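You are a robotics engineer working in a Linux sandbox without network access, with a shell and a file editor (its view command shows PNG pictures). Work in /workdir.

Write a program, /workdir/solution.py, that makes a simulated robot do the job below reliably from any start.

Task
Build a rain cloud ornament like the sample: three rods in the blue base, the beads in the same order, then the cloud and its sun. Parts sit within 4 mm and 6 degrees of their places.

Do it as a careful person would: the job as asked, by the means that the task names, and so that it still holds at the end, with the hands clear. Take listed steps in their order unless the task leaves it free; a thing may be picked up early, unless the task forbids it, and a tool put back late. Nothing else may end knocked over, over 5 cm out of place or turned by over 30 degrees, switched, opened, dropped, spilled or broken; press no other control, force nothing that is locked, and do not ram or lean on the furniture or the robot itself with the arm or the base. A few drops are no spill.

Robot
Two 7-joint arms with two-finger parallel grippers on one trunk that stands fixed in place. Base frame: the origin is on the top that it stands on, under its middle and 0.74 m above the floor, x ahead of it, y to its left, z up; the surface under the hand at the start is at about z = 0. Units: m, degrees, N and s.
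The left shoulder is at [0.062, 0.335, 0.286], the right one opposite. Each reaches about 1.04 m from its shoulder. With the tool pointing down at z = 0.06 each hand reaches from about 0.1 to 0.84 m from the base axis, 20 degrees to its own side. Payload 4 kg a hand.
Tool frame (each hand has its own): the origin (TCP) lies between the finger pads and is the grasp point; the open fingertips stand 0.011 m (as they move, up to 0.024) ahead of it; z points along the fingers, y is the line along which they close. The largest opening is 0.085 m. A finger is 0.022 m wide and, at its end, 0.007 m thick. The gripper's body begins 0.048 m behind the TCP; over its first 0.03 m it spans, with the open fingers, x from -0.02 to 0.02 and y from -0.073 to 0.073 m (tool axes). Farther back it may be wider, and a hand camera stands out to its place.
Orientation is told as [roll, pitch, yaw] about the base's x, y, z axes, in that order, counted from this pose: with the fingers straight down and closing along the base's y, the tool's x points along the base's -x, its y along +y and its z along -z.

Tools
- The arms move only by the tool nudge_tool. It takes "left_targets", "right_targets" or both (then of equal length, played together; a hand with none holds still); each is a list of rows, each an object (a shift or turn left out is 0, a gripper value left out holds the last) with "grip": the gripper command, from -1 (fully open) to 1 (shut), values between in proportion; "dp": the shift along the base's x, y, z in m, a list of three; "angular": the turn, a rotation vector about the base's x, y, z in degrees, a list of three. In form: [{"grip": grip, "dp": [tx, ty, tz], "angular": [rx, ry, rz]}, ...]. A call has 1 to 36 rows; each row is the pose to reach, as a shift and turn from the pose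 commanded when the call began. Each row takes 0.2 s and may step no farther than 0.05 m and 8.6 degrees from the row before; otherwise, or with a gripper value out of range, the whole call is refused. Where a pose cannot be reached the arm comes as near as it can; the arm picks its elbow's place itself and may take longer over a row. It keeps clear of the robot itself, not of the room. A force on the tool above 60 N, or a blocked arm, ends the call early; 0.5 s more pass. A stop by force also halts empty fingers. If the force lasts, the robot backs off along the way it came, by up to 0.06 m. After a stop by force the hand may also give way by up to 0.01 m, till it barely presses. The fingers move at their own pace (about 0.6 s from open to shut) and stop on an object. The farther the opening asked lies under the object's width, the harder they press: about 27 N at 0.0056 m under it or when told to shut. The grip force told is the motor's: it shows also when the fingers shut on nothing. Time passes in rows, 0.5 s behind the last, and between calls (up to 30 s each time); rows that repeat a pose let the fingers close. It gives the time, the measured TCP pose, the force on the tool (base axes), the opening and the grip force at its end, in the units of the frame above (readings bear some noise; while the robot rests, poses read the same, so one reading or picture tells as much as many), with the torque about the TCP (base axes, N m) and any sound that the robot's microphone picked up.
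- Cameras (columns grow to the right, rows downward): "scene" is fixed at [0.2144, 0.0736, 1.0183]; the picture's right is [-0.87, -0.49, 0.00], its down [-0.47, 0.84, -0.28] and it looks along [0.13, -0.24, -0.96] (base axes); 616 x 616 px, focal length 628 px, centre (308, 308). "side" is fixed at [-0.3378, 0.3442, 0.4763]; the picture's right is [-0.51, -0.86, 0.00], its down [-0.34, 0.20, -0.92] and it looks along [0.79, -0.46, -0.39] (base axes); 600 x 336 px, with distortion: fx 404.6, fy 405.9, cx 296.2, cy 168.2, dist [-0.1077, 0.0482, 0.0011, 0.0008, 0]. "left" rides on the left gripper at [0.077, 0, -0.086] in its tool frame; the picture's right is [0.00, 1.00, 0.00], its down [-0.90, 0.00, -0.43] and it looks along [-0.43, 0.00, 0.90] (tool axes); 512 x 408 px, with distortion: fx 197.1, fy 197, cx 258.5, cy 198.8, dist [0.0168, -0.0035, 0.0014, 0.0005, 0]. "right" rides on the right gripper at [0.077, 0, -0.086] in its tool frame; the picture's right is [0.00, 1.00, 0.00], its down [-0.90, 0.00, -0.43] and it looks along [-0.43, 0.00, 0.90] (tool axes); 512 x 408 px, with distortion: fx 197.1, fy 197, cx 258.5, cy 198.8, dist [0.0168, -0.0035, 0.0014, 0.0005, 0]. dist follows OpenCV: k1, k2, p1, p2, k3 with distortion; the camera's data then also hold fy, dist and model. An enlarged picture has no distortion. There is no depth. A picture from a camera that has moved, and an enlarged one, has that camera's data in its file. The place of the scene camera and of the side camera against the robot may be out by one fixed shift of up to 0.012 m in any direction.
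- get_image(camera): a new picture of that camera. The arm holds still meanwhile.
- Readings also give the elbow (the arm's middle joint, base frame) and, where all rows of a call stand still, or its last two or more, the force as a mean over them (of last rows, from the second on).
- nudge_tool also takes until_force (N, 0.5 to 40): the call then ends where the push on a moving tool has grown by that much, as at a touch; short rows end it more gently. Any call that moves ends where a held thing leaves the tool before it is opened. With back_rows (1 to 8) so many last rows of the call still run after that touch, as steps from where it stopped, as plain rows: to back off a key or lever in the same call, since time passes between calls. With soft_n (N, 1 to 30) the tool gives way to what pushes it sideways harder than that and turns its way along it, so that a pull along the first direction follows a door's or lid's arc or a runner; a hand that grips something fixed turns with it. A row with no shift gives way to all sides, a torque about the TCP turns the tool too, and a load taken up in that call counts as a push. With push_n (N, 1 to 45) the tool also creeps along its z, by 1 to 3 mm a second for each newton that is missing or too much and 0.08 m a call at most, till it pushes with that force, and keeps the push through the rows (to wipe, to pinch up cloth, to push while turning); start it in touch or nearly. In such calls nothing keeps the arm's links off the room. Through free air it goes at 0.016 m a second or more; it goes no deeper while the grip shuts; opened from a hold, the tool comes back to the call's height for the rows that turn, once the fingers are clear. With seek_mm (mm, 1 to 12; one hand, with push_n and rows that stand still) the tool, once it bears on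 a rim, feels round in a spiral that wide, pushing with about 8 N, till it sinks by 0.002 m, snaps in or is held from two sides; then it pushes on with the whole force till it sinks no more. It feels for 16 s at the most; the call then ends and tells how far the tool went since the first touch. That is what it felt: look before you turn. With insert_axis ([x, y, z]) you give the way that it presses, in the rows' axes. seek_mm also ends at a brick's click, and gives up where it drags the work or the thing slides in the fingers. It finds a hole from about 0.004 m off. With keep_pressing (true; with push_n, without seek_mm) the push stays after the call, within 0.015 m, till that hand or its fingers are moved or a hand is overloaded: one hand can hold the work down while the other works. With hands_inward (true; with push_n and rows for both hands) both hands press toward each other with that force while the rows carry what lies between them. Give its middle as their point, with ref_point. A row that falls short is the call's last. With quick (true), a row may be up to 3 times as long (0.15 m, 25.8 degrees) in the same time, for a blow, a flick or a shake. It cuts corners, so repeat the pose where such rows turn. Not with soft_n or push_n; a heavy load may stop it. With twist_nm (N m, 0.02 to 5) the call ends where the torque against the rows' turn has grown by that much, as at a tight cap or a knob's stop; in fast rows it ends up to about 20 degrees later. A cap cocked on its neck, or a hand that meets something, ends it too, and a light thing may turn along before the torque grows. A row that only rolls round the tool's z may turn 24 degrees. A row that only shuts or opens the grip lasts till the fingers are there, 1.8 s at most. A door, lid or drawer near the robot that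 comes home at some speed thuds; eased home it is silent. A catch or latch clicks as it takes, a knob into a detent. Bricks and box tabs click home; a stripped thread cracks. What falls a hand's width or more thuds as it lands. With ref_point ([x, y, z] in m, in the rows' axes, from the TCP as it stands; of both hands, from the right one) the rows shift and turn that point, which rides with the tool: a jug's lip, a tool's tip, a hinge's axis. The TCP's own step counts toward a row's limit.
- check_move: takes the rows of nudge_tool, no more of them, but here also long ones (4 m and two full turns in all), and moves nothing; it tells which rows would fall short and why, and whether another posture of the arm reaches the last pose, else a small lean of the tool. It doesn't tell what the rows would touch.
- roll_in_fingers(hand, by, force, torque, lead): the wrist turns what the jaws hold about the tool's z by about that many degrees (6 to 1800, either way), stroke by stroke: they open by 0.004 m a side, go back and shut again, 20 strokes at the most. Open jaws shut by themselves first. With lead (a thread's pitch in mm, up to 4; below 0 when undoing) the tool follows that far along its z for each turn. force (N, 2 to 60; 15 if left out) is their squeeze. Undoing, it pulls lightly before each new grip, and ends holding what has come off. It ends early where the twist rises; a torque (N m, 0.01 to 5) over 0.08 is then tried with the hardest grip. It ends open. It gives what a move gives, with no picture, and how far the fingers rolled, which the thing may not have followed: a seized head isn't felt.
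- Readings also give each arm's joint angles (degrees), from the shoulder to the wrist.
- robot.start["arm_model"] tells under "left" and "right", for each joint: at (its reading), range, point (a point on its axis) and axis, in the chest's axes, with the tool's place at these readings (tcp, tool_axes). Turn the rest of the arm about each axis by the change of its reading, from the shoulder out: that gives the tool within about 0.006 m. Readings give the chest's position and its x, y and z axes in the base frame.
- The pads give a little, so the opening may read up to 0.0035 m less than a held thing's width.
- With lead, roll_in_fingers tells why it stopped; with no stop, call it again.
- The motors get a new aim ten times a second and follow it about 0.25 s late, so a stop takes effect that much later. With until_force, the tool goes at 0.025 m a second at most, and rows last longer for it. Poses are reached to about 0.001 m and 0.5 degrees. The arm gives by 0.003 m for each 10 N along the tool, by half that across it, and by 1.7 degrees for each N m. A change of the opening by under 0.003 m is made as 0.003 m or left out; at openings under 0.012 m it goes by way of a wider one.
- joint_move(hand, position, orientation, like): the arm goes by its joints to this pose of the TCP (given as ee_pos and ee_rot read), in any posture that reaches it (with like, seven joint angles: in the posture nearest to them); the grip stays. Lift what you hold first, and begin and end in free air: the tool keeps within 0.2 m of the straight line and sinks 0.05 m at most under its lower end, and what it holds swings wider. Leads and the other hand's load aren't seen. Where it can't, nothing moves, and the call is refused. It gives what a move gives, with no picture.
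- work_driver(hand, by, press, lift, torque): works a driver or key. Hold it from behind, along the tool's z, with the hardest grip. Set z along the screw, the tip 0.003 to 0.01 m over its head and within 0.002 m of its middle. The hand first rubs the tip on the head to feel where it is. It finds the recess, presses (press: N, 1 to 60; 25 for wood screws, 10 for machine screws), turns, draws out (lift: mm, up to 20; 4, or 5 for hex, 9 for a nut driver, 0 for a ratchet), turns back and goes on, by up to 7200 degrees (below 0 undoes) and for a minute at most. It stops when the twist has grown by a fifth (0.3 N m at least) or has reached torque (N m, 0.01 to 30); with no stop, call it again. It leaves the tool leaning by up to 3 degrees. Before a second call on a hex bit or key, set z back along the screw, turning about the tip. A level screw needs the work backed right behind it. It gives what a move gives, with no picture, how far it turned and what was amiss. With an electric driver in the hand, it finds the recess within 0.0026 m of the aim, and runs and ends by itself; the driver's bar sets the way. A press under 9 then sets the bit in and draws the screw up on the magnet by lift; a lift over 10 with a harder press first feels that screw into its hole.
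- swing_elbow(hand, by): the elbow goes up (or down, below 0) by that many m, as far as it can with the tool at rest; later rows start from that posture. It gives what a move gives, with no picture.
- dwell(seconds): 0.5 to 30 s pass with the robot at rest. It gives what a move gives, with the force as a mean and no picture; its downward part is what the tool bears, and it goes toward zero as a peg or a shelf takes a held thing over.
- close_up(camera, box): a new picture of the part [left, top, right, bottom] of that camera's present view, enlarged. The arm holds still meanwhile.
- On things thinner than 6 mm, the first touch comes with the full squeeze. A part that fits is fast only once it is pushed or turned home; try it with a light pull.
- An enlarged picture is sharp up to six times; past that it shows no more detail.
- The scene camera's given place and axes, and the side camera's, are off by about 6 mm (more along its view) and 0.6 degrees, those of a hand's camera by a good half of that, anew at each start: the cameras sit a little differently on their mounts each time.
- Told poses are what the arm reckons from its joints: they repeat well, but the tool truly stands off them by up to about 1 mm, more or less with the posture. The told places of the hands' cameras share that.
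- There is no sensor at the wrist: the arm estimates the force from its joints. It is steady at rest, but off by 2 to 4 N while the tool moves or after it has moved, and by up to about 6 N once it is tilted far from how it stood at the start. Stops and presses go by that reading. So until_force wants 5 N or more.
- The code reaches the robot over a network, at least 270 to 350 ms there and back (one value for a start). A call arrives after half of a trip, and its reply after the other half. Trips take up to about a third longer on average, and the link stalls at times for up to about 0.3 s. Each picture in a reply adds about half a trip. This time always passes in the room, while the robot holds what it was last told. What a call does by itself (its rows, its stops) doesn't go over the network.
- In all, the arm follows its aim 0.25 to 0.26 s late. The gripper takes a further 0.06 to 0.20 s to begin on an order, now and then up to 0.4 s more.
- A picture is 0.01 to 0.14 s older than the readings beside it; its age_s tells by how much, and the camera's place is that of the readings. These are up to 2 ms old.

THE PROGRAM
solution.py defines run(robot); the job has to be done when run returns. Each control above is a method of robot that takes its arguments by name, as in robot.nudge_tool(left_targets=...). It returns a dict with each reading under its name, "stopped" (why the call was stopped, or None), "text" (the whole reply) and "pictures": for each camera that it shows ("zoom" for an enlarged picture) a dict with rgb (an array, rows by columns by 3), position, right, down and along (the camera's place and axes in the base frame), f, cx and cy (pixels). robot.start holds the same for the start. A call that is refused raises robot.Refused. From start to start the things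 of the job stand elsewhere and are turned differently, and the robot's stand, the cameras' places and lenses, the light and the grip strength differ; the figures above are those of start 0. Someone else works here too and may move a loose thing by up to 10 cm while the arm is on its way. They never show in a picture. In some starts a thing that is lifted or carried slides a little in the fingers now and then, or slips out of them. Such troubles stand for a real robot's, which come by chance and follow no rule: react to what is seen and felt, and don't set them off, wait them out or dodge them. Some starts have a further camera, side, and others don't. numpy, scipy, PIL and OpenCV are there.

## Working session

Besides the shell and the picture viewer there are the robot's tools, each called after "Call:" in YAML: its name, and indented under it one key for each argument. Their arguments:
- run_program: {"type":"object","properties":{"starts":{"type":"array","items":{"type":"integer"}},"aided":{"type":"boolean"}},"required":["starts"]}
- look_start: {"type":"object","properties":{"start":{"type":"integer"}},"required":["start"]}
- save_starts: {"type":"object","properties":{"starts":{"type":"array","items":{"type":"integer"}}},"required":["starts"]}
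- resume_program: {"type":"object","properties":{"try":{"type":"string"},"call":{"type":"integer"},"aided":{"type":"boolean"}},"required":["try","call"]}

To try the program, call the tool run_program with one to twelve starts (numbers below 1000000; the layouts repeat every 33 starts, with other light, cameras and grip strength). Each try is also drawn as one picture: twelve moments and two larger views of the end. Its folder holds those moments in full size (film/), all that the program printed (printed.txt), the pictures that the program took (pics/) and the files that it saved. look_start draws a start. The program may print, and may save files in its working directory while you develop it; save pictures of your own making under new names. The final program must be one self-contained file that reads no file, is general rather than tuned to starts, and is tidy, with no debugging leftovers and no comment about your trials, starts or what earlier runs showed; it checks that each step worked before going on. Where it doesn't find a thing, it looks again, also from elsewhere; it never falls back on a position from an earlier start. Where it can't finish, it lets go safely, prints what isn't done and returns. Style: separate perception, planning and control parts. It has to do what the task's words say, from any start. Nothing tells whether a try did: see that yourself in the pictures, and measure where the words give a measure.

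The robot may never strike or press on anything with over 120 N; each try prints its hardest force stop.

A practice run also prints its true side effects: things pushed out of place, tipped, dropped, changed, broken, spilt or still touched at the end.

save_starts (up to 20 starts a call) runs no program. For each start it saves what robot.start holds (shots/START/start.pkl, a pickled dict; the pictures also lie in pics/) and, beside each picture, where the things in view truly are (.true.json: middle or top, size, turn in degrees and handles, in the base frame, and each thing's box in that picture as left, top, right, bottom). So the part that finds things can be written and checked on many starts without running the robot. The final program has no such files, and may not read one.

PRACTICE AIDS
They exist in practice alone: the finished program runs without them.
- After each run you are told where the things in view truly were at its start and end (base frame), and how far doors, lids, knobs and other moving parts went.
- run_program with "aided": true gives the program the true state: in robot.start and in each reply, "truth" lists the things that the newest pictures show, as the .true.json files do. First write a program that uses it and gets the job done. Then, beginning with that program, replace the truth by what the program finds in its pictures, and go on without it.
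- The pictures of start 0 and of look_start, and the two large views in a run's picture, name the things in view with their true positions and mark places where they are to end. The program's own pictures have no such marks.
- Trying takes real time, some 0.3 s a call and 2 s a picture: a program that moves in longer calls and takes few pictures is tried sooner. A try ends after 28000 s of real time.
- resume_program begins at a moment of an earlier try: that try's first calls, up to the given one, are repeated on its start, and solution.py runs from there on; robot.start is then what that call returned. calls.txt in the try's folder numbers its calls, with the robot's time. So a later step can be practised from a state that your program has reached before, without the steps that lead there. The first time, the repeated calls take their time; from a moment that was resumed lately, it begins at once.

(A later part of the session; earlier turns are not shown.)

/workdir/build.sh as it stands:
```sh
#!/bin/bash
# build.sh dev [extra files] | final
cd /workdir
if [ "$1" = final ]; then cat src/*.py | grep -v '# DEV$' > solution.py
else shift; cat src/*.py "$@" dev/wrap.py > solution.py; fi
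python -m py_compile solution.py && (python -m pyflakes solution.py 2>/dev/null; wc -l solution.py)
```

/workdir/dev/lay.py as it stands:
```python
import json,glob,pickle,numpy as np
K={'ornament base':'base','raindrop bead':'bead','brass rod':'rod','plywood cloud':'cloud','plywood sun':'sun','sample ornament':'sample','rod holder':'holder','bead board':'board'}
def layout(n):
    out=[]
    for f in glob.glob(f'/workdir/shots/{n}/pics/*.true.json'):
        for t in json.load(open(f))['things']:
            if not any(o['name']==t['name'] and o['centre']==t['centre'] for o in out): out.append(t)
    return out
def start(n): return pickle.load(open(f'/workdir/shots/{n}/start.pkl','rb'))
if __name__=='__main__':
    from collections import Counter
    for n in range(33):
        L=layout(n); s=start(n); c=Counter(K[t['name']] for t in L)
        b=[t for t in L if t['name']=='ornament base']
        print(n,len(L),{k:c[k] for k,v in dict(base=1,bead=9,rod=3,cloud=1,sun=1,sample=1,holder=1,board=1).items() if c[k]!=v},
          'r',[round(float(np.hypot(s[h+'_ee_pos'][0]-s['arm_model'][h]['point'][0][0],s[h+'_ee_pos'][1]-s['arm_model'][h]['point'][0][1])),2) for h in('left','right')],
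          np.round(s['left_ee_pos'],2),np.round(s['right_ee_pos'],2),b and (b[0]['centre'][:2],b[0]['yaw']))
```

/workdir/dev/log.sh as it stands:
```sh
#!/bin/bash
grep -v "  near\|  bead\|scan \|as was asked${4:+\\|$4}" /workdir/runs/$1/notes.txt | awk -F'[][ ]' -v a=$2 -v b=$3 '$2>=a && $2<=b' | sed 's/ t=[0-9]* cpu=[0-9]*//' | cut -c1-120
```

Call:
run_program:
  starts: [105,107,114,121]

```text
start 105: the program ran to its end; ended at 471 s after 252 calls; force stops 0; side effects: none; picture: runs/039_start105/film.png
truly, at the start (base frame, m): ornament base middle [0.364, 0.104, 0.015], turned 164.0 degrees; raindrop bead middle [-0.051, 0.066, 0.014], turned 40.0 degrees; raindrop bead middle [0.192, 0.145, 0.014], turned -178.0 degrees; raindrop bead middle [0.064, 0.185, 0.014], turned -168.0 degrees; raindrop bead middle [0.319, -0.06, 0.014], turned -44.0 degrees; raindrop bead middle [-0.028, 0.109, 0.014], turned -21.0 degrees; raindrop bead middle [0.164, -0.018, 0.014], turned 118.0 degrees; raindrop bead middle [0.425, -0.077, 0.014], turned -115.0 degrees; raindrop bead middle [0.177, 0.069, 0.026], turned 61.0 degrees; raindrop bead middle [0.218, -0.157, 0.014], turned 129.0 degrees; brass rod middle [0.411, -0.174, 0.076], turned -34.0 degrees; brass rod middle [0.448, -0.2, 0.076], turned -34.0 degrees; brass rod middle [0.485, -0.225, 0.076], turned -34.0 degrees; plywood cloud middle [0.294, -0.379, 0.029], turned -47.0 degrees; plywood sun middle [0.476, -0.273, 0.039], turned -34.0 degrees; rod holder middle [0.428, -0.247, 0.02], turned -34.0 degrees
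truly, at the end (base frame, m): ornament base middle [0.364, 0.104, 0.015], turned 164.0 degrees; raindrop bead middle [-0.051, 0.066, 0.014], turned 40.0 degrees; raindrop bead middle [0.192, 0.145, 0.014], turned -178.0 degrees; raindrop bead middle [0.064, 0.185, 0.014], turned -168.0 degrees; raindrop bead middle [0.319, -0.06, 0.014], turned -44.0 degrees; raindrop bead middle [-0.028, 0.109, 0.014], turned -21.0 degrees; raindrop bead middle [0.164, -0.018, 0.014], turned 118.0 degrees; raindrop bead middle [0.425, -0.077, 0.014], turned -115.0 degrees; raindrop bead middle [0.177, 0.069, 0.026], turned 61.0 degrees; raindrop bead middle [0.218, -0.157, 0.014], turned 129.0 degrees; brass rod middle [0.364, 0.105, 0.072], turned -16.0 degrees; brass rod middle [0.324, 0.116, 0.072], turned -149.0 degrees; brass rod middle [0.405, 0.093, 0.072], turned -15.0 degrees; plywood cloud middle [0.364, 0.105, 0.151], turned 164.0 degrees; plywood sun middle [0.476, -0.273, 0.039], turned -34.0 degrees; sample ornament middle [0.589, -0.065, 0.121], turned -25.0 degrees
The ornament is built.

start 107: the program ran to its end; ended at 398 s after 210 calls; force stops 0; side effects: none; picture: runs/039_start107/film.png
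truly, at the start (base frame, m): ornament base middle [0.312, -0.082, 0.015], turned -93.0 degrees; raindrop bead middle [0.219, -0.058, 0.014], turned 58.0 degrees; raindrop bead middle [0.415, -0.011, 0.014], turned 84.0 degrees; raindrop bead middle [0.42, 0.102, 0.014], turned -4.0 degrees; raindrop bead middle [0.346, 0.142, 0.014], turned -103.0 degrees; raindrop bead middle [0.227, -0.172, 0.014], turned -42.0 degrees; raindrop bead middle [0.402, 0.177, 0.014], turned 164.0 degrees; raindrop bead middle [0.307, 0.277, 0.014], turned -99.0 degrees; raindrop bead middle [0.254, 0.163, 0.026], turned 76.0 degrees; raindrop bead middle [0.199, -0.111, 0.014], turned -39.0 degrees; brass rod middle [0.345, -0.288, 0.076], turned -86.0 degrees; brass rod middle [0.348, -0.333, 0.076], turned -86.0 degrees; brass rod middle [0.352, -0.378, 0.076], turned -86.0 degrees; plywood cloud middle [0.465, -0.122, 0.029], turned 34.0 degrees; plywood sun middle [0.308, -0.401, 0.039], turned -86.0 degrees; sample ornament middle [0.551, -0.355, 0.121], turned -70.0 degrees
truly, at the end (base frame, m): ornament base middle [0.312, -0.083, 0.015], turned -93.0 degrees; raindrop bead middle [0.219, -0.058, 0.014], turned 58.0 degrees; raindrop bead middle [0.415, -0.011, 0.014], turned 84.0 degrees; raindrop bead middle [0.42, 0.102, 0.014], turned -4.0 degrees; raindrop bead middle [0.346, 0.142, 0.014], turned -103.0 degrees; raindrop bead middle [0.227, -0.172, 0.014], turned -42.0 degrees; raindrop bead middle [0.402, 0.177, 0.014], turned 164.0 degrees; raindrop bead middle [0.307, 0.277, 0.014], turned -99.0 degrees; raindrop bead middle [0.254, 0.163, 0.026], turned 76.0 degrees; raindrop bead middle [0.199, -0.111, 0.014], turned -39.0 degrees; brass rod middle [0.312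, -0.082, 0.072], turned -78.0 degrees; brass rod middle [0.315, -0.04, 0.072], turned -78.0 degrees; brass rod middle [0.31, -0.124, 0.072], turned -33.0 degrees; plywood cloud middle [0.313, -0.083, 0.151], turned -93.0 degrees; plywood sun middle [0.308, -0.401, 0.039], turned -86.0 degrees; rod holder middle [0.299, -0.346, 0.02], turned -86.0 degrees
The ornament is built.

start 114: the program ran to its end; ended at 480 s after 247 calls; force stops 0; side effects: none; picture: runs/039_start114/film.png
truly, at the start (base frame, m): ornament base middle [0.328, 0.024, 0.015], turned 35.0 degrees; raindrop bead middle [0.022, 0.146, 0.014], turned 150.0 degrees; raindrop bead middle [0.115, 0.202, 0.014], turned -2.0 degrees; raindrop bead middle [0.089, 0.085, 0.026], turned 103.0 degrees; raindrop bead middle [0.214, 0.034, 0.014], turned -129.0 degrees; raindrop bead middle [0.051, 0.221, 0.014], turned 104.0 degrees; raindrop bead middle [0.194, 0.166, 0.014], turned -146.0 degrees; raindrop bead middle [0.199, -0.048, 0.014], turned -57.0 degrees; raindrop bead middle [0.227, 0.131, 0.01], turned 120.0 degrees; raindrop bead middle [0.351, -0.162, 0.014], turned 176.0 degrees; brass rod middle [0.453, -0.163, 0.076], turned -25.0 degrees; brass rod middle [0.494, -0.183, 0.076], turned -25.0 degrees; brass rod middle [0.534, -0.202, 0.076], turned -25.0 degrees; plywood cloud middle [0.261, -0.171, 0.029], turned 140.0 degrees; plywood sun middle [0.533, -0.251, 0.039], turned -25.0 degrees; rod holder middle [0.481, -0.232, 0.02], turned -25.0 degrees
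truly, at the end (base frame, m): ornament base middle [0.328, 0.024, 0.015], turned 35.0 degrees; raindrop bead middle [0.022, 0.146, 0.014], turned 150.0 degrees; raindrop bead middle [0.115, 0.202, 0.014], turned -2.0 degrees; raindrop bead middle [0.089, 0.085, 0.026], turned 103.0 degrees; raindrop bead middle [0.214, 0.034, 0.014], turned -129.0 degrees; raindrop bead middle [0.051, 0.221, 0.014], turned 104.0 degrees; raindrop bead middle [0.194, 0.166, 0.014], turned -146.0 degrees; raindrop bead middle [0.199, -0.048, 0.014], turned -57.0 degrees; raindrop bead middle [0.227, 0.131, 0.01], turned 120.0 degrees; raindrop bead middle [0.351, -0.162, 0.014], turned 176.0 degrees; brass rod middle [0.328, 0.024, 0.072], turned 5.0 degrees; brass rod middle [0.294, -0.001, 0.072], turned 6.0 degrees; brass rod middle [0.363, 0.048, 0.072], turned 21.0 degrees; plywood cloud middle [0.329, 0.024, 0.151], turned 35.0 degrees; plywood sun middle [0.533, -0.251, 0.039], turned -25.0 degrees; bead board middle [0.103, 0.088, 0.01], turned -45.0 degrees
The ornament is built.

start 121: the program ran to its end; ended at 463 s after 238 calls; force stops 0; side effects: none; picture: runs/039_start121/film.png
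truly, at the start (base frame, m): ornament base middle [0.187, -0.195, 0.015], turned 137.0 degrees; raindrop bead middle [0.403, -0.016, 0.014], turned 48.0 degrees; raindrop bead middle [0.252, 0.007, 0.026], turned -21.0 degrees; raindrop bead middle [0.166, 0.152, 0.014], turned -135.0 degrees; raindrop bead middle [0.282, -0.044, 0.014], turned 83.0 degrees; raindrop bead middle [0.379, 0.165, 0.014], turned -91.0 degrees; raindrop bead middle [0.328, -0.157, 0.014], turned -92.0 degrees; raindrop bead middle [0.349, -0.274, 0.014], turned -28.0 degrees; raindrop bead middle [0.419, -0.161, 0.014], turned 136.0 degrees; raindrop bead middle [0.352, -0.096, 0.014], turned 52.0 degrees; brass rod middle [0.306, -0.362, 0.076], turned -89.0 degrees; brass rod middle [0.306, -0.407, 0.076], turned -89.0 degrees; brass rod middle [0.307, -0.452, 0.076], turned -89.0 degrees; plywood cloud middle [0.392, -0.582, 0.029], turned 77.0 degrees; plywood sun middle [0.263, -0.473, 0.039], turned -89.0 degrees; sample ornament middle [0.593, -0.377, 0.121], turned -91.0 degrees
truly, at the end (base frame, m): ornament base middle [0.187, -0.195, 0.015], turned 137.0 degrees; raindrop bead middle [0.403, -0.016, 0.014], turned 48.0 degrees; raindrop bead middle [0.252, 0.007, 0.026], turned -21.0 degrees; raindrop bead middle [0.166, 0.152, 0.014], turned -135.0 degrees; raindrop bead middle [0.282, -0.044, 0.014], turned 83.0 degrees; raindrop bead middle [0.379, 0.165, 0.014], turned -91.0 degrees; raindrop bead middle [0.328, -0.157, 0.014], turned -92.0 degrees; raindrop bead middle [0.349, -0.274, 0.014], turned -28.0 degrees; raindrop bead middle [0.419, -0.161, 0.014], turned 136.0 degrees; raindrop bead middle [0.352, -0.096, 0.014], turned 52.0 degrees; brass rod middle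 [0.188, -0.196, 0.072], turned -73.0 degrees; brass rod middle [0.218, -0.225, 0.072], turned -95.0 degrees; brass rod middle [0.157, -0.167, 0.072], turned -29.0 degrees; plywood cloud middle [0.188, -0.196, 0.151], turned 136.0 degrees; plywood sun middle [0.263, -0.473, 0.039], turned -89.0 degrees; bead board middle [0.222, 0.053, 0.01], turned -97.0 degrees
The ornament is built.
```

```bash
cd /workdir; for s in 105 107 114 121; do echo == $s; dev/log.sh 039_start$s 100 300 'mouth\|seated\|measure\| rod' | grep -A40 "DEV DROP"; done
```

```text
== 105
[170] SETBACK DEV DROP cloud
[192]   fallen cloud 0.96 0.77 300 [251.7   4.8   6.7] 86.0
[192] PLAN cloud left 2.4 slant 0 open 0.07450000000000001 [251.7   4.8   7.5]
[199] grip 0.0572 [0.1 0.9 0.5]
[200] hold out 4 7 6.0
[205] held cloud 0.82 155 [-0.1  0.1  0.5] [ 0.1 -0.   0.1] w 0.0572
[205] PLAN cloud right 4.4 slant 24 open 0.031 [536.4 104.  278.2]
[212] grip 0.0148 [0.2 0.4 0.2]
[229] FORCE RELAY True
[229] PLAN cloud right 0.9 slant 12 open 0.031 [327.8 248.   18.1]
[235] grip 0.0144 [-0.4  0.3 -0.5]
[238] held cloud 0.84 156 [-0.   0.1 -0.2] [-0.2  0.   0. ] w 0.0144
[244] insert cloud lift 0 depth 16.6 short -0.6 False
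== 107
[135] SETBACK DEV DROP cloud
[153]   fallen cloud 0.96 0.83 236 [511.8   0.8   8.2] 89.3
[153] PLAN cloud right 1.8 slant 0 open 0.07450000000000001 [511.8   0.8   7.5]
[159] grip 0.0572 [ 0.3 -0.2  0. ]
[160] hold out 8 9 5.0
[165] held cloud 0.8 155 [-0.2 -0.2  0.4] [-0.1  0.1 -0. ] w 0.0572
[165] PLAN cloud left 3.7 slant 24 open 0.031 [520.4 168.4 278.1]
[171] grip 0.0144 [-0.1  0.5  0.5]
[185] FORCE RELAY True
[185] PLAN cloud left 1.7 slant 12 open 0.031 [520.  167.7  17.8]
[191] grip 0.0144 [-0.3 -0.   0.4]
[195] held cloud 0.81 145 [-0.2  0.1  0.2] [-0.1 -0.  -0.2] w 0.0144
[201] insert cloud lift 0 depth 17.2 short -1.2 False
== 114
[135] SETBACK DEV DROP cloud
[136] NO WAY right [-15.  -8.  -0.  50.   0. 110.  -0.] [ 87.5  47.4   0.   63.6  29.9 109.5  -7.6]
[136] NO WAY right [-15.  -8.  -0.  50.   0. 110.  -0.] [ 87.5  47.4   0.   63.6  29.9 109.5  -7.6]
[141] REFUSED joint_move it found no way there; nothing moved
[165]   fallen cloud 0.91 0.94 243 [449.4 -48.8   8. ] 88.5
[165] PLAN cloud right 2.0 slant 0 open 0.07450000000000001 [449.4 -48.8   7.5]
[170] SETBACK the fingers met something on their way to the cloud
[182]   fallen cloud 0.85 0.92 260 [507.6 -86.6   8. ] 89.0
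[182] PLAN cloud right 2.3 slant 0 open 0.07450000000000001 [507.6 -86.6   7.5]
[189] grip 0.0573 [-1.   0.7 -0.1]
[190] hold out 18 19 5.1
[195] held cloud 0.74 152 [ 0.2  0.3 -1. ] [ 0.1 -0.3 -0.1] w 0.0573
[195] PLAN cloud left 4.6 slant 24 open 0.031 [ 248.4 -152.4  117.9]
[201] grip 0.0143 [0.  0.3 0.3]
[214] FORCE RELAY True
[214] PLAN cloud left 1.0 slant 12 open 0.031 [ 248.1 -152.3   17.7]
[220] grip 0.0143 [0.  0.4 0.2]
[224] held cloud 0.84 155 [ 0.1 -0.  -0.3] [-0.  -0.3 -0. ] w 0.0143
[230] insert cloud lift 0 depth 17.0 short -1.0 False
[237] REFUSED joint_move it found no way there; nothing moved
== 121
[144] SETBACK DEV DROP cloud
[164]   fallen cloud 0.96 0.8 304 [505.3  -5.3   7.7] 91.5
[164] PLAN cloud left 2.4 slant 0 open 0.07450000000000001 [505.3  -5.3   7.5]
[170] grip 0.0572 [0.8 0.9 0.3]
[171] hold out 0 7 []
[177] SETBACK the cloud could not be handed over
[178] PLAN cloud left 1.7 slant 0 open 0.07450000000000001 [503.5  18.6   7.5]
[184] grip 0.0572 [ 0.8 -0.2  0.7]
[185] hold out 8 16 6.4
[190] held cloud 0.72 142 [-0.5  0.2  0.6] [-0.1  0.2 -0. ] w 0.0572
[190] PLAN cloud right 5.3 slant 12 open 0.031 [ 520.7 -120.7  197.9]
[198] grip 0.0144 [ 0.1 -0.6  0.2]
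[212] FORCE RELAY True
[212] PLAN cloud left 1.1 slant 12 open 0.031 [ 519.3 -119.8   17.7]
[219] grip 0.0144 [-0.2 -0.3  0. ]
[223] held cloud 0.76 152 [-0.3 -0.  -0.1] [ 0.1 -0.3 -0.1] w 0.0144
[229] insert cloud lift 0 depth 17.5 short -1.5 False
```

```bash
cd /workdir && ./build.sh final && awk 'length>120' solution.py; grep -n -i "note(\|DEV\|truth\|open(\|pickle\|print(\|trial\|earlier run" solution.py; grep -n "#" solution.py | grep -v "=====" | cut -c1-170; (OMP_NUM_THREADS=1 timeout 560 python dev/mock.py '023*' '024_start11[0-6]' > /tmp/m1.txt 2>&1 & OMP_NUM_THREADS=1 timeout 560 python dev/mock.py '024_start11[7-9]' '024_start12*' '025*' > /tmp/m2.txt 2>&1 & wait); cat /tmp/m1.txt /tmp/m2.txt | cut -c1-70
```

```text
2342 solution.py
309:def in_the_open(eye, points, balls):
372:        return self.frames(points) & in_the_open(eye, place(inverse(self.tool), points), self.screens)
1550:            shares.append((framed & in_the_open(self.camera.mount[:3, 3], place(inverse(pose), points), balls)).mean())
2342:    print("Not done: " + ", ".join(left) if left else "The ornament is built.")
14:# Geometry and the shapes of the parts (metres, degrees; a pose is a 4 x 4 matrix)
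81:MOUNT = shift(0.0768, 0, -0.0864) @ turn(y=-25.48) @ turn(z=90)  # a hand's camera in its tool frame
83:# Every part's frame has its origin in the middle of its foot, z up and x along its length.
84:# The lettered front of the base looks along -y, and the cloud's slot is at its +x end.
106:# How each part can rest on a flat surface, with its middle over the origin.
113:# A bead may also stay on its belly and a sun on its rim, and cloud and sun may lean on something.
121:# Rounded boxes that enclose each kind of thing: middle, half sizes, rounding (mm).
140:    seat: np.ndarray = None  # its pose in the base's frame, once it is part of the ornament
284:HEADS = {"rod": "rod tip", "sun": "sun head"}  # what is looked for of a part that stands in a hole
292:# Perception
329:        self.screens = finger_balls(opening)  # what hides things from this view, in the tool frame
462:    frame: np.ndarray = None  # without one, the base's axes at the middle of the shape
691:        view.tool = tool  # the load rides with the camera; only the background differs
699:    if load.kind == "bead" and match.quality < 0.7:  # it can also roll between the pads
703:    if load.kind == "cloud" and match.quality < 0.6:  # its weight can swing it far about the pads
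718:    # Colour, height and half sizes (mm) by which each large thing shows in the table plan.
877:# Planning
1062:    TUCKS = [(-8, 0, 132, 0, 56), (-2, 0, 126, 0, 72), (0, 0, 130, 0, 64)]  # middle joints of an arm drawn in to pan
1063:    CLUTTER = 0.045  # height over the table that is left to things that may have been moved unseen
1134:    grazing: bool  # the thing is so thin that the fingers have to feel for what it lies on
1135:    shaky: bool = False  # the thing's weight may swing it in the fingers
1250:    exact: bool = False  # it takes a steady hold
1437:# Control
1449:        self.load = None  # the thing that is held, with its pose in the tool frame
1450:        self.misses = []  # tool poses of the picks that have failed
1667:# The job
1674:    # Azimuths to choose from, and slants, of the looks at a place where something went wrong.
1676:    # High postures (inward pan, stoop, bend, nod, roll): a first round, then views from elsewhere.
1684:        self.letdowns = []  # points at which a close look did not show what was expected
1685:        self.bead_colours = Counter()  # as the sample has them
1801:            if kind == "cloud" and match.quality < 0.7:  # it may lean on something
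1901:        if hand.load.kind == "rod":  # it shows so little that it has to be seen against two backgrounds
1973:    SAG = 18 * MM  # room that is left under a part until it is seen not to have slid down
1974:    PROBES = np.vstack([(0, 0), (0, 0), circle(0, 0, 1.5, 5), circle(0, 0, 3.2, 7)]) * MM  # offsets tried at a mouth
2000:        seats = [seat for seat in seats if seat.kind != "rod"]  # by now the rods show only by what they carry
2100:        kept = found if kind in ("cloud", "sun") else standing[:3] + lying[:4]  # a few do for a round part
2243:        if abs(hand.aim[2, 1]) > 0.7:  # one finger is under the thing
023_start100 33 [] picks 15 maxcost 7.8 []
023_start101 33 [] picks 15 maxcost 6.8 []
023_start102 10 [] picks 14 maxcost 5.4 []
023_start103 16 [] picks 14 maxcost 12.1 []
023_start104 11 [] picks 14 maxcost 3.9 []
023_start105 12 [] picks 14 maxcost 11.0 []
023_start106 13 [] picks 14 maxcost 4.4 []
023_start107 10 [] picks 14 maxcost 4.6 []
023_start108 16 [] picks 14 maxcost 4.4 []
023_start109 11 [] picks 14 maxcost 5.3 []
023_start110 10 [] picks 14 maxcost 4.9 []
024_start111 12 [] picks 14 maxcost 4.2 []
024_start112 14 [] picks 14 maxcost 4.7 []
024_start113 12 [] picks 14 maxcost 5.3 []
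024_start114 17 [] picks 14 maxcost 6.7 []
024_start115 16 [] picks 14 maxcost 6.1 []
024_start116 15 [] picks 14 maxcost 7.4 []
024_start117 10 [] picks 14 maxcost 5.2 []
024_start118 17 [] picks 14 maxcost 6.6 []
024_start119 11 [] picks 14 maxcost 4.5 []
024_start120 13 [] picks 14 maxcost 4.0 []
024_start121 12 [] picks 14 maxcost 5.0 []
025_start122 12 [] picks 14 maxcost 6.7 []
025_start123 11 [] picks 14 maxcost 4.2 []
025_start124 12 [] picks 14 maxcost 4.2 []
025_start125 11 [] picks 14 maxcost 5.3 []
025_start126 12 [] picks 14 maxcost 5.9 []
025_start127 18 [] picks 14 maxcost 8.1 []
025_start128 10 [] picks 14 maxcost 5.4 []
025_start129 22 [] picks 14 maxcost 20.0 []
025_start130 10 [] picks 14 maxcost 4.3 []
025_start131 30 [] picks 15 maxcost 17.2 []
025_start132 10 [] picks 14 maxcost 6.9 []
```

```bash
cd /workdir && cp solution.py /tmp/final_040.py && cp -r src /tmp/src_040 && md5sum solution.py
```

```text
9f42f747002d5e7926121c307cb7bb20  solution.py
```

Call:
run_program:
  starts: [300,301,302,303,304,305,306,307,308,309,310]

```text
start 300: the program ran to its end; ended at 664 s after 387 calls; force stops 0; side effects: none; picture: runs/040_start300/film.png
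truly, at the start (base frame, m): ornament base middle [0.191, 0.15, 0.015], turned 3.0 degrees; raindrop bead middle [0.391, 0.209, 0.014], turned -73.0 degrees; raindrop bead middle [0.274, 0.332, 0.026], turned 165.0 degrees; raindrop bead middle [0.421, 0.298, 0.014], turned -14.0 degrees; raindrop bead middle [0.4, 0.438, 0.014], turned 160.0 degrees; raindrop bead middle [0.294, 0.476, 0.014], turned -79.0 degrees; raindrop bead middle [0.339, 0.46, 0.014], turned 18.0 degrees; raindrop bead middle [0.176, 0.412, 0.014], turned -41.0 degrees; raindrop bead middle [0.413, 0.166, 0.014], turned -88.0 degrees; raindrop bead middle [0.222, 0.475, 0.014], turned -59.0 degrees; brass rod middle [0.219, -0.008, 0.076], turned -61.0 degrees; brass rod middle [0.241, -0.047, 0.076], turned -61.0 degrees; brass rod middle [0.263, -0.087, 0.076], turned -61.0 degrees; plywood cloud middle [0.447, -0.152, 0.029], turned 89.0 degrees; plywood sun middle [0.233, -0.126, 0.039], turned -61.0 degrees; sample ornament middle [0.586, 0.096, 0.121], turned -80.0 degrees
truly, at the end (base frame, m): ornament base middle [0.191, 0.15, 0.015], turned 3.0 degrees; raindrop bead middle [0.191, 0.151, 0.071], turned -63.0 degrees; raindrop bead middle [0.191, 0.151, 0.098], turned -156.0 degrees; raindrop bead middle [0.15, 0.149, 0.097], turned -25.0 degrees; raindrop bead middle [0.233, 0.153, 0.071], turned -123.0 degrees; raindrop bead middle [0.233, 0.153, 0.098], turned -3.0 degrees; raindrop bead middle [0.233, 0.153, 0.044], turned 85.0 degrees; raindrop bead middle [0.15, 0.148, 0.071], turned 14.0 degrees; raindrop bead middle [0.191, 0.15, 0.044], turned -116.0 degrees; raindrop bead middle [0.149, 0.148, 0.044], turned -171.0 degrees; brass rod middle [0.191, 0.151, 0.072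], turned -57.0 degrees; brass rod middle [0.149, 0.148, 0.072], turned -56.0 degrees; brass rod middle [0.233, 0.153, 0.072], turned -42.0 degrees; plywood cloud middle [0.193, 0.152, 0.151], turned 3.0 degrees; plywood sun middle [0.234, 0.154, 0.172], turned 4.0 degrees; rod holder middle [0.202, -0.08, 0.02], turned -61.0 degrees
The ornament is built.

start 301: the program ran to its end; ended at 656 s after 377 calls; force stops 0; side effects: none; picture: runs/040_start301/film.png
truly, at the start (base frame, m): ornament base middle [0.469, -0.174, 0.015], turned -174.0 degrees; raindrop bead middle [0.169, 0.178, 0.01], turned 104.0 degrees; raindrop bead middle [0.335, -0.031, 0.014], turned -72.0 degrees; raindrop bead middle [0.237, 0.216, 0.014], turned 24.0 degrees; raindrop bead middle [0.47, -0.095, 0.014], turned 136.0 degrees; raindrop bead middle [0.346, 0.221, 0.014], turned 97.0 degrees; raindrop bead middle [0.323, -0.181, 0.014], turned 156.0 degrees; raindrop bead middle [0.295, -0.251, 0.014], turned 67.0 degrees; raindrop bead middle [0.447, 0.017, 0.014], turned 46.0 degrees; raindrop bead middle [0.438, 0.077, 0.014], turned 127.0 degrees; brass rod middle [0.451, -0.279, 0.076], turned -89.0 degrees; brass rod middle [0.452, -0.324, 0.076], turned -89.0 degrees; brass rod middle [0.453, -0.369, 0.076], turned -89.0 degrees; plywood cloud middle [0.154, -0.197, 0.029], turned -100.0 degrees; plywood sun middle [0.409, -0.39, 0.039], turned -89.0 degrees; rod holder middle [0.403, -0.335, 0.02], turned -89.0 degrees
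truly, at the end (base frame, m): ornament base middle [0.469, -0.174, 0.015], turned -174.0 degrees; raindrop bead middle [0.427, -0.178, 0.098], turned -107.0 degrees; raindrop bead middle [0.469, -0.174, 0.098], turned -90.0 degrees; raindrop bead middle [0.427, -0.179, 0.071], turned -48.0 degrees; raindrop bead middle [0.511, -0.169, 0.098], turned 90.0 degrees; raindrop bead middle [0.511, -0.169, 0.044], turned 26.0 degrees; raindrop bead middle [0.511, -0.17, 0.071], turned 134.0 degrees; raindrop bead middle [0.427, -0.178, 0.044], turned 94.0 degrees; raindrop bead middle [0.469, -0.174, 0.044], turned 28.0 degrees; raindrop bead middle [0.469, -0.174, 0.071], turned 89.0 degrees; brass rod middle [0.469, -0.174, 0.072], turned -84.0 degrees; brass rod middle [0.511, -0.169, 0.072], turned -98.0 degrees; brass rod middle [0.427, -0.179, 0.072], turned -55.0 degrees; plywood cloud middle [0.468, -0.175, 0.151], turned -173.0 degrees; plywood sun middle [0.428, -0.179, 0.172], turned 6.0 degrees; rod holder middle [0.402, -0.335, 0.02], turned -89.0 degrees
The ornament is built.

start 302: the program ran to its end; ended at 653 s after 403 calls; force stops 0; side effects: none; picture: runs/040_start302/film.png
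truly, at the start (base frame, m): ornament base middle [0.439, -0.171, 0.015], turned -161.0 degrees; raindrop bead middle [0.388, -0.035, 0.014], turned -86.0 degrees; raindrop bead middle [0.467, 0.079, 0.014], turned 158.0 degrees; raindrop bead middle [0.313, 0.222, 0.014], turned -112.0 degrees; raindrop bead middle [0.271, -0.171, 0.014], turned 0.0 degrees; raindrop bead middle [0.2, -0.223, 0.014], turned -71.0 degrees; raindrop bead middle [0.23, 0.147, 0.014], turned 24.0 degrees; raindrop bead middle [0.442, 0.157, 0.014], turned 105.0 degrees; raindrop bead middle [0.285, -0.227, 0.014], turned 2.0 degrees; raindrop bead middle [0.405, 0.206, 0.014], turned 54.0 degrees; brass rod middle [0.374, -0.362, 0.076], turned -101.0 degrees; brass rod middle [0.365, -0.406, 0.076], turned -101.0 degrees; brass rod middle [0.357, -0.45, 0.076], turned -101.0 degrees; plywood cloud middle [0.244, -0.28, 0.029], turned -174.0 degrees; plywood sun middle [0.309, -0.461, 0.039], turned -101.0 degrees; sample ornament middle [0.605, -0.353, 0.121], turned -85.0 degrees
truly, at the end (base frame, m): ornament base middle [0.439, -0.171, 0.015], turned -161.0 degrees; raindrop bead middle [0.439, -0.17, 0.071], turned -110.0 degrees; raindrop bead middle [0.439, -0.171, 0.098], turned 130.0 degrees; raindrop bead middle [0.439, -0.17, 0.044], turned -140.0 degrees; raindrop bead middle [0.479, -0.157, 0.098], turned -23.0 degrees; raindrop bead middle [0.4, -0.184, 0.098], turned -30.0 degrees; raindrop bead middle [0.399, -0.184, 0.044], turned 42.0 degrees; raindrop bead middle [0.479, -0.157, 0.071], turned 98.0 degrees; raindrop bead middle [0.4, -0.184, 0.071], turned -53.0 degrees; raindrop bead middle [0.479, -0.157, 0.044], turned 7.0 degrees; brass rod middle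 [0.439, -0.17, 0.072], turned -100.0 degrees; brass rod middle [0.479, -0.157, 0.072], turned -101.0 degrees; brass rod middle [0.4, -0.184, 0.072], turned 117.0 degrees; plywood cloud middle [0.439, -0.17, 0.151], turned -161.0 degrees; plywood sun middle [0.401, -0.183, 0.172], turned 19.0 degrees; bead board middle [0.335, 0.09, 0.01], turned -90.0 degrees
The ornament is built.

start 303: the program ran to its end; ended at 769 s after 437 calls; force stops 0; side effects: none; picture: runs/040_start303/film.png
truly, at the start (base frame, m): ornament base middle [0.364, 0.104, 0.015], turned 164.0 degrees; raindrop bead middle [-0.051, 0.066, 0.014], turned 40.0 degrees; raindrop bead middle [0.192, 0.145, 0.014], turned -178.0 degrees; raindrop bead middle [0.064, 0.185, 0.014], turned -168.0 degrees; raindrop bead middle [0.319, -0.06, 0.014], turned -44.0 degrees; raindrop bead middle [-0.028, 0.109, 0.014], turned -21.0 degrees; raindrop bead middle [0.164, -0.018, 0.014], turned 118.0 degrees; raindrop bead middle [0.425, -0.077, 0.014], turned -115.0 degrees; raindrop bead middle [0.177, 0.069, 0.026], turned 61.0 degrees; raindrop bead middle [0.218, -0.157, 0.014], turned 129.0 degrees; brass rod middle [0.411, -0.174, 0.076], turned -34.0 degrees; brass rod middle [0.448, -0.2, 0.076], turned -34.0 degrees; brass rod middle [0.485, -0.225, 0.076], turned -34.0 degrees; plywood cloud middle [0.294, -0.379, 0.029], turned -47.0 degrees; plywood sun middle [0.476, -0.273, 0.039], turned -34.0 degrees; rod holder middle [0.428, -0.247, 0.02], turned -34.0 degrees
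truly, at the end (base frame, m): ornament base middle [0.364, 0.104, 0.015], turned 164.0 degrees; raindrop bead middle [0.324, 0.117, 0.098], turned 111.0 degrees; raindrop bead middle [0.405, 0.093, 0.071], turned 141.0 degrees; raindrop bead middle [0.324, 0.116, 0.071], turned -126.0 degrees; raindrop bead middle [0.405, 0.094, 0.098], turned -53.0 degrees; raindrop bead middle [0.405, 0.093, 0.044], turned -61.0 degrees; raindrop bead middle [0.324, 0.116, 0.044], turned 111.0 degrees; raindrop bead middle [0.365, 0.104, 0.098], turned -96.0 degrees; raindrop bead middle [0.364, 0.105, 0.044], turned -7.0 degrees; raindrop bead middle [0.365, 0.104, 0.071], turned 167.0 degrees; brass rod middle [0.364, 0.105, 0.072], turned -14.0 degrees; brass rod middle [0.324, 0.116, 0.072], turned 58.0 degrees; brass rod middle [0.405, 0.093, 0.072], turned -16.0 degrees; plywood cloud middle [0.363, 0.106, 0.151], turned 164.0 degrees; plywood sun middle [0.324, 0.117, 0.172], turned -16.0 degrees; bead board middle [0.103, 0.088, 0.01], turned -45.0 degrees
The ornament is built.

start 304: the program ran to its end; ended at 603 s after 367 calls; force stops 0; side effects: none; picture: runs/040_start304/film.png
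truly, at the start (base frame, m): ornament base middle [0.276, -0.212, 0.015], turned 155.0 degrees; raindrop bead middle [0.201, 0.182, 0.014], turned 98.0 degrees; raindrop bead middle [0.417, -0.011, 0.014], turned 52.0 degrees; raindrop bead middle [0.278, 0.226, 0.014], turned -39.0 degrees; raindrop bead middle [0.445, 0.178, 0.014], turned -79.0 degrees; raindrop bead middle [0.346, 0.204, 0.014], turned 164.0 degrees; raindrop bead middle [0.366, -0.072, 0.014], turned 120.0 degrees; raindrop bead middle [0.456, -0.176, 0.014], turned -135.0 degrees; raindrop bead middle [0.133, 0.0, 0.026], turned 147.0 degrees; raindrop bead middle [0.447, 0.11, 0.014], turned -154.0 degrees; brass rod middle [0.338, -0.355, 0.076], turned -98.0 degrees; brass rod middle [0.332, -0.4, 0.076], turned -98.0 degrees; brass rod middle [0.326, -0.445, 0.076], turned -98.0 degrees; plywood cloud middle [0.432, -0.283, 0.029], turned 62.0 degrees; plywood sun middle [0.279, -0.458, 0.039], turned -98.0 degrees; sample ornament middle [0.579, -0.336, 0.121], turned -92.0 degrees
truly, at the end (base frame, m): ornament base middle [0.276, -0.212, 0.015], turned 155.0 degrees; raindrop bead middle [0.238, -0.195, 0.098], turned -46.0 degrees; raindrop bead middle [0.238, -0.195, 0.044], turned 17.0 degrees; raindrop bead middle [0.238, -0.195, 0.071], turned -55.0 degrees; raindrop bead middle [0.277, -0.213, 0.044], turned -112.0 degrees; raindrop bead middle [0.315, -0.23, 0.044], turned -151.0 degrees; raindrop bead middle [0.314, -0.23, 0.071], turned 93.0 degrees; raindrop bead middle [0.277, -0.213, 0.098], turned -137.0 degrees; raindrop bead middle [0.315, -0.231, 0.098], turned 164.0 degrees; raindrop bead middle [0.276, -0.212, 0.071], turned -173.0 degrees; brass rod middle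 [0.276, -0.213, 0.072], turned -99.0 degrees; brass rod middle [0.314, -0.23, 0.072], turned -69.0 degrees; brass rod middle [0.238, -0.195, 0.072], turned -53.0 degrees; plywood cloud middle [0.276, -0.213, 0.151], turned 155.0 degrees; plywood sun middle [0.239, -0.196, 0.172], turned -25.0 degrees; bead board middle [0.214, -0.014, 0.01], turned -64.0 degrees
The ornament is built.

start 305: the program ran to its end; ended at 616 s after 369 calls; force stops 0; side effects: none; picture: runs/040_start305/film.png
truly, at the start (base frame, m): ornament base middle [0.312, -0.082, 0.015], turned -93.0 degrees; raindrop bead middle [0.219, -0.058, 0.014], turned 58.0 degrees; raindrop bead middle [0.415, -0.011, 0.014], turned 84.0 degrees; raindrop bead middle [0.42, 0.102, 0.014], turned -4.0 degrees; raindrop bead middle [0.346, 0.142, 0.014], turned -103.0 degrees; raindrop bead middle [0.227, -0.172, 0.014], turned -42.0 degrees; raindrop bead middle [0.402, 0.177, 0.014], turned 164.0 degrees; raindrop bead middle [0.307, 0.277, 0.014], turned -99.0 degrees; raindrop bead middle [0.254, 0.163, 0.026], turned 76.0 degrees; raindrop bead middle [0.199, -0.111, 0.014], turned -39.0 degrees; brass rod middle [0.345, -0.288, 0.076], turned -86.0 degrees; brass rod middle [0.348, -0.333, 0.076], turned -86.0 degrees; brass rod middle [0.352, -0.378, 0.076], turned -86.0 degrees; plywood cloud middle [0.465, -0.122, 0.029], turned 34.0 degrees; plywood sun middle [0.308, -0.401, 0.039], turned -86.0 degrees; sample ornament middle [0.551, -0.355, 0.121], turned -70.0 degrees
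truly, at the end (base frame, m): ornament base middle [0.312, -0.083, 0.015], turned -93.0 degrees; raindrop bead middle [0.312, -0.083, 0.071], turned 9.0 degrees; raindrop bead middle [0.313, -0.082, 0.098], turned 65.0 degrees; raindrop bead middle [0.314, -0.04, 0.098], turned 7.0 degrees; raindrop bead middle [0.31, -0.124, 0.071], turned -144.0 degrees; raindrop bead middle [0.31, -0.125, 0.098], turned -11.0 degrees; raindrop bead middle [0.315, -0.04, 0.071], turned -174.0 degrees; raindrop bead middle [0.309, -0.125, 0.044], turned -107.0 degrees; raindrop bead middle [0.312, -0.082, 0.044], turned 14.0 degrees; raindrop bead middle [0.314, -0.041, 0.044], turned -49.0 degrees; brass rod middle [0.312, -0.082, 0.072], turned -79.0 degrees; brass rod middle [0.315, -0.04, 0.072], turned -78.0 degrees; brass rod middle [0.31, -0.124, 0.072], turned -34.0 degrees; plywood cloud middle [0.312, -0.084, 0.151], turned -94.0 degrees; plywood sun middle [0.31, -0.125, 0.172], turned -94.0 degrees; bead board middle [0.254, 0.14, 0.01], turned -77.0 degrees
The ornament is built.

start 306: the program ran to its end; ended at 794 s after 461 calls; force stops 0; side effects: none; picture: runs/040_start306/film.png
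truly, at the start (base frame, m): ornament base middle [0.385, -0.062, 0.015], turned -176.0 degrees; raindrop bead middle [0.43, 0.136, 0.014], turned 75.0 degrees; raindrop bead middle [0.291, 0.138, 0.026], turned -71.0 degrees; raindrop bead middle [0.245, 0.194, 0.014], turned -174.0 degrees; raindrop bead middle [0.434, 0.084, 0.01], turned -80.0 degrees; raindrop bead middle [0.257, -0.109, 0.014], turned 89.0 degrees; raindrop bead middle [0.38, 0.208, 0.014], turned -164.0 degrees; raindrop bead middle [0.465, -0.185, 0.014], turned 78.0 degrees; raindrop bead middle [0.299, -0.205, 0.014], turned -46.0 degrees; raindrop bead middle [0.403, -0.159, 0.014], turned -19.0 degrees; brass rod middle [0.4, -0.315, 0.076], turned -89.0 degrees; brass rod middle [0.401, -0.36, 0.076], turned -89.0 degrees; brass rod middle [0.402, -0.405, 0.076], turned -89.0 degrees; plywood cloud middle [0.234, -0.229, 0.029], turned 105.0 degrees; plywood sun middle [0.358, -0.426, 0.039], turned -89.0 degrees; sample ornament middle [0.556, -0.385, 0.121], turned -118.0 degrees
truly, at the end (base frame, m): ornament base middle [0.385, -0.062, 0.015], turned -176.0 degrees; raindrop bead middle [0.385, -0.062, 0.071], turned 98.0 degrees; raindrop bead middle [0.343, -0.066, 0.044], turned -95.0 degrees; raindrop bead middle [0.385, -0.062, 0.044], turned 129.0 degrees; raindrop bead middle [0.344, -0.066, 0.071], turned -144.0 degrees; raindrop bead middle [0.344, -0.065, 0.098], turned 81.0 degrees; raindrop bead middle [0.427, -0.059, 0.071], turned 173.0 degrees; raindrop bead middle [0.386, -0.062, 0.098], turned 98.0 degrees; raindrop bead middle [0.427, -0.058, 0.098], turned -53.0 degrees; raindrop bead middle [0.427, -0.059, 0.044], turned 58.0 degrees; brass rod middle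 [0.385, -0.062, 0.072], turned -85.0 degrees; brass rod middle [0.427, -0.059, 0.072], turned 50.0 degrees; brass rod middle [0.343, -0.065, 0.072], turned -87.0 degrees; plywood cloud middle [0.385, -0.062, 0.151], turned -176.0 degrees; plywood sun middle [0.344, -0.064, 0.172], turned 5.0 degrees; bead board middle [0.324, 0.082, 0.01], turned -89.0 degrees
The ornament is built.

start 307: the program ran to its end; ended at 659 s after 399 calls; force stops 0; side effects: none; picture: runs/040_start307/film.png
truly, at the start (base frame, m): ornament base middle [0.375, -0.362, 0.015], turned -115.0 degrees; raindrop bead middle [0.2, -0.138, 0.014], turned 95.0 degrees; raindrop bead middle [0.377, -0.006, 0.014], turned -80.0 degrees; raindrop bead middle [0.172, 0.057, 0.026], turned 163.0 degrees; raindrop bead middle [0.325, -0.086, 0.014], turned -28.0 degrees; raindrop bead middle [0.136, -0.16, 0.014], turned 2.0 degrees; raindrop bead middle [0.338, -0.176, 0.014], turned 136.0 degrees; raindrop bead middle [0.26, 0.159, 0.014], turned 90.0 degrees; raindrop bead middle [0.378, -0.097, 0.014], turned 74.0 degrees; raindrop bead middle [0.201, 0.137, 0.026], turned -24.0 degrees; brass rod middle [0.254, -0.398, 0.076], turned -91.0 degrees; brass rod middle [0.254, -0.443, 0.076], turned -91.0 degrees; brass rod middle [0.253, -0.488, 0.076], turned -91.0 degrees; plywood cloud middle [0.156, -0.271, 0.029], turned -108.0 degrees; plywood sun middle [0.208, -0.507, 0.039], turned -91.0 degrees; sample ornament middle [0.523, -0.384, 0.121], turned -84.0 degrees
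truly, at the end (base frame, m): ornament base middle [0.375, -0.362, 0.015], turned -115.0 degrees; raindrop bead middle [0.393, -0.323, 0.044], turned 106.0 degrees; raindrop bead middle [0.376, -0.362, 0.098], turned -97.0 degrees; raindrop bead middle [0.358, -0.4, 0.071], turned 66.0 degrees; raindrop bead middle [0.394, -0.323, 0.098], turned -25.0 degrees; raindrop bead middle [0.358, -0.4, 0.098], turned 55.0 degrees; raindrop bead middle [0.358, -0.399, 0.044], turned 117.0 degrees; raindrop bead middle [0.394, -0.324, 0.071], turned 83.0 degrees; raindrop bead middle [0.376, -0.362, 0.044], turned 63.0 degrees; raindrop bead middle [0.376, -0.362, 0.071], turned -98.0 degrees; brass rod middle [0.376, -0.362, 0.072], turned -87.0 degrees; brass rod middle [0.393, -0.323, 0.072], turned -88.0 degrees; brass rod middle [0.358, -0.4, 0.072], turned -40.0 degrees; plywood cloud middle [0.376, -0.363, 0.151], turned -115.0 degrees; plywood sun middle [0.359, -0.401, 0.172], turned -114.0 degrees; sample ornament middle [0.523, -0.384, 0.121], turned -84.0 degrees
The ornament is built.

start 308: the program ran to its end; ended at 678 s after 383 calls; force stops 0; side effects: none; picture: runs/040_start308/film.png
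truly, at the start (base frame, m): ornament base middle [0.328, -0.14, 0.015], turned 111.0 degrees; raindrop bead middle [0.224, -0.037, 0.014], turned 163.0 degrees; raindrop bead middle [0.197, 0.209, 0.014], turned 148.0 degrees; raindrop bead middle [0.15, 0.133, 0.026], turned -127.0 degrees; raindrop bead middle [0.115, -0.213, 0.014], turned 15.0 degrees; raindrop bead middle [0.282, 0.147, 0.026], turned 50.0 degrees; raindrop bead middle [0.054, 0.176, 0.014], turned 104.0 degrees; raindrop bead middle [0.251, -0.255, 0.014], turned 165.0 degrees; raindrop bead middle [0.147, -0.162, 0.014], turned -128.0 degrees; raindrop bead middle [0.046, -0.221, 0.014], turned 16.0 degrees; brass rod middle [0.339, -0.38, 0.076], turned -109.0 degrees; brass rod middle [0.324, -0.422, 0.076], turned -109.0 degrees; brass rod middle [0.31, -0.465, 0.076], turned -109.0 degrees; plywood cloud middle [0.145, -0.455, 0.029], turned 81.0 degrees; plywood sun middle [0.261, -0.469, 0.039], turned -109.0 degrees; sample ornament middle [0.492, -0.306, 0.121], turned -87.0 degrees
truly, at the end (base frame, m): ornament base middle [0.328, -0.14, 0.015], turned 111.0 degrees; raindrop bead middle [0.343, -0.179, 0.044], turned -174.0 degrees; raindrop bead middle [0.329, -0.14, 0.098], turned 152.0 degrees; raindrop bead middle [0.328, -0.14, 0.044], turned 163.0 degrees; raindrop bead middle [0.314, -0.1, 0.071], turned -87.0 degrees; raindrop bead middle [0.329, -0.14, 0.071], turned 8.0 degrees; raindrop bead middle [0.343, -0.179, 0.071], turned 10.0 degrees; raindrop bead middle [0.313, -0.101, 0.044], turned -165.0 degrees; raindrop bead middle [0.343, -0.179, 0.098], turned -118.0 degrees; raindrop bead middle [0.315, -0.1, 0.098], turned 33.0 degrees; brass rod middle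 [0.329, -0.14, 0.072], turned -100.0 degrees; brass rod middle [0.343, -0.179, 0.072], turned -84.0 degrees; brass rod middle [0.314, -0.1, 0.072], turned -10.0 degrees; plywood cloud middle [0.329, -0.139, 0.151], turned 110.0 degrees; plywood sun middle [0.315, -0.1, 0.172], turned -69.0 degrees; sample ornament middle [0.492, -0.306, 0.121], turned -87.0 degrees
The ornament is built.

start 309: the program ran to its end; ended at 625 s after 376 calls; force stops 0; side effects: none; picture: runs/040_start309/film.png
truly, at the start (base frame, m): ornament base middle [0.229, -0.226, 0.015], turned 8.0 degrees; raindrop bead middle [0.38, -0.115, 0.014], turned -71.0 degrees; raindrop bead middle [0.471, 0.184, 0.014], turned 117.0 degrees; raindrop bead middle [0.238, 0.094, 0.026], turned -79.0 degrees; raindrop bead middle [0.272, -0.104, 0.014], turned -57.0 degrees; raindrop bead middle [0.417, -0.032, 0.014], turned 66.0 degrees; raindrop bead middle [0.371, -0.002, 0.014], turned 83.0 degrees; raindrop bead middle [0.459, 0.059, 0.014], turned -122.0 degrees; raindrop bead middle [0.206, -0.14, 0.014], turned -82.0 degrees; raindrop bead middle [0.348, -0.253, 0.014], turned -24.0 degrees; brass rod middle [0.361, -0.373, 0.076], turned -119.0 degrees; brass rod middle [0.34, -0.412, 0.076], turned -119.0 degrees; brass rod middle [0.318, -0.451, 0.076], turned -119.0 degrees; plywood cloud middle [0.47, -0.377, 0.029], turned -31.0 degrees; plywood sun middle [0.269, -0.447, 0.039], turned -119.0 degrees; sample ornament middle [0.626, -0.383, 0.121], turned -78.0 degrees
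truly, at the end (base frame, m): ornament base middle [0.229, -0.226, 0.015], turned 8.0 degrees; raindrop bead middle [0.229, -0.226, 0.071], turned -71.0 degrees; raindrop bead middle [0.27, -0.221, 0.044], turned 43.0 degrees; raindrop bead middle [0.271, -0.22, 0.071], turned -140.0 degrees; raindrop bead middle [0.229, -0.226, 0.044], turned -85.0 degrees; raindrop bead middle [0.187, -0.233, 0.044], turned 82.0 degrees; raindrop bead middle [0.187, -0.232, 0.071], turned 96.0 degrees; raindrop bead middle [0.23, -0.227, 0.098], turned -130.0 degrees; raindrop bead middle [0.188, -0.233, 0.098], turned -138.0 degrees; raindrop bead middle [0.271, -0.221, 0.098], turned -43.0 degrees; brass rod middle [0.229, -0.227, 0.072], turned -112.0 degrees; brass rod middle [0.188, -0.232, 0.072], turned -112.0 degrees; brass rod middle [0.271, -0.22, 0.072], turned -67.0 degrees; plywood cloud middle [0.23, -0.227, 0.151], turned 8.0 degrees; plywood sun middle [0.27, -0.222, 0.172], turned -172.0 degrees; bead board middle [0.231, 0.072, 0.01], turned -61.0 degrees
The ornament is built.

start 310: the program ran to its end; ended at 654 s after 398 calls; force stops 0; side effects: none; picture: runs/040_start310/film.png
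truly, at the start (base frame, m): ornament base middle [0.149, -0.188, 0.015], turned -5.0 degrees; raindrop bead middle [0.436, -0.03, 0.014], turned 33.0 degrees; raindrop bead middle [0.479, 0.085, 0.014], turned -15.0 degrees; raindrop bead middle [0.323, 0.162, 0.026], turned -73.0 degrees; raindrop bead middle [0.316, -0.186, 0.014], turned 76.0 degrees; raindrop bead middle [0.447, -0.109, 0.014], turned 172.0 degrees; raindrop bead middle [0.252, -0.096, 0.014], turned 172.0 degrees; raindrop bead middle [0.325, -0.014, 0.014], turned -41.0 degrees; raindrop bead middle [0.376, 0.214, 0.014], turned 110.0 degrees; raindrop bead middle [0.474, -0.195, 0.014], turned 17.0 degrees; brass rod middle [0.5, -0.311, 0.076], turned -117.0 degrees; brass rod middle [0.48, -0.351, 0.076], turned -117.0 degrees; brass rod middle [0.459, -0.391, 0.076], turned -117.0 degrees; plywood cloud middle [0.198, -0.356, 0.029], turned -132.0 degrees; plywood sun middle [0.41, -0.389, 0.039], turned -117.0 degrees; sample ornament middle [0.598, -0.384, 0.121], turned -89.0 degrees
truly, at the end (base frame, m): ornament base middle [0.149, -0.188, 0.015], turned -5.0 degrees; raindrop bead middle [0.191, -0.193, 0.098], turned 33.0 degrees; raindrop bead middle [0.19, -0.192, 0.044], turned -17.0 degrees; raindrop bead middle [0.107, -0.185, 0.098], turned 163.0 degrees; raindrop bead middle [0.149, -0.188, 0.044], turned 86.0 degrees; raindrop bead middle [0.107, -0.184, 0.044], turned -166.0 degrees; raindrop bead middle [0.149, -0.189, 0.098], turned -175.0 degrees; raindrop bead middle [0.107, -0.185, 0.071], turned -28.0 degrees; raindrop bead middle [0.19, -0.192, 0.071], turned 121.0 degrees; raindrop bead middle [0.149, -0.188, 0.071], turned 16.0 degrees; brass rod middle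 [0.149, -0.189, 0.072], turned -171.0 degrees; brass rod middle [0.107, -0.185, 0.072], turned -124.0 degrees; brass rod middle [0.191, -0.192, 0.072], turned -156.0 degrees; plywood cloud middle [0.15, -0.19, 0.151], turned -5.0 degrees; plywood sun middle [0.191, -0.193, 0.172], turned 175.0 degrees; bead board middle [0.367, 0.097, 0.01], turned -94.0 degrees
The ornament is built.
```

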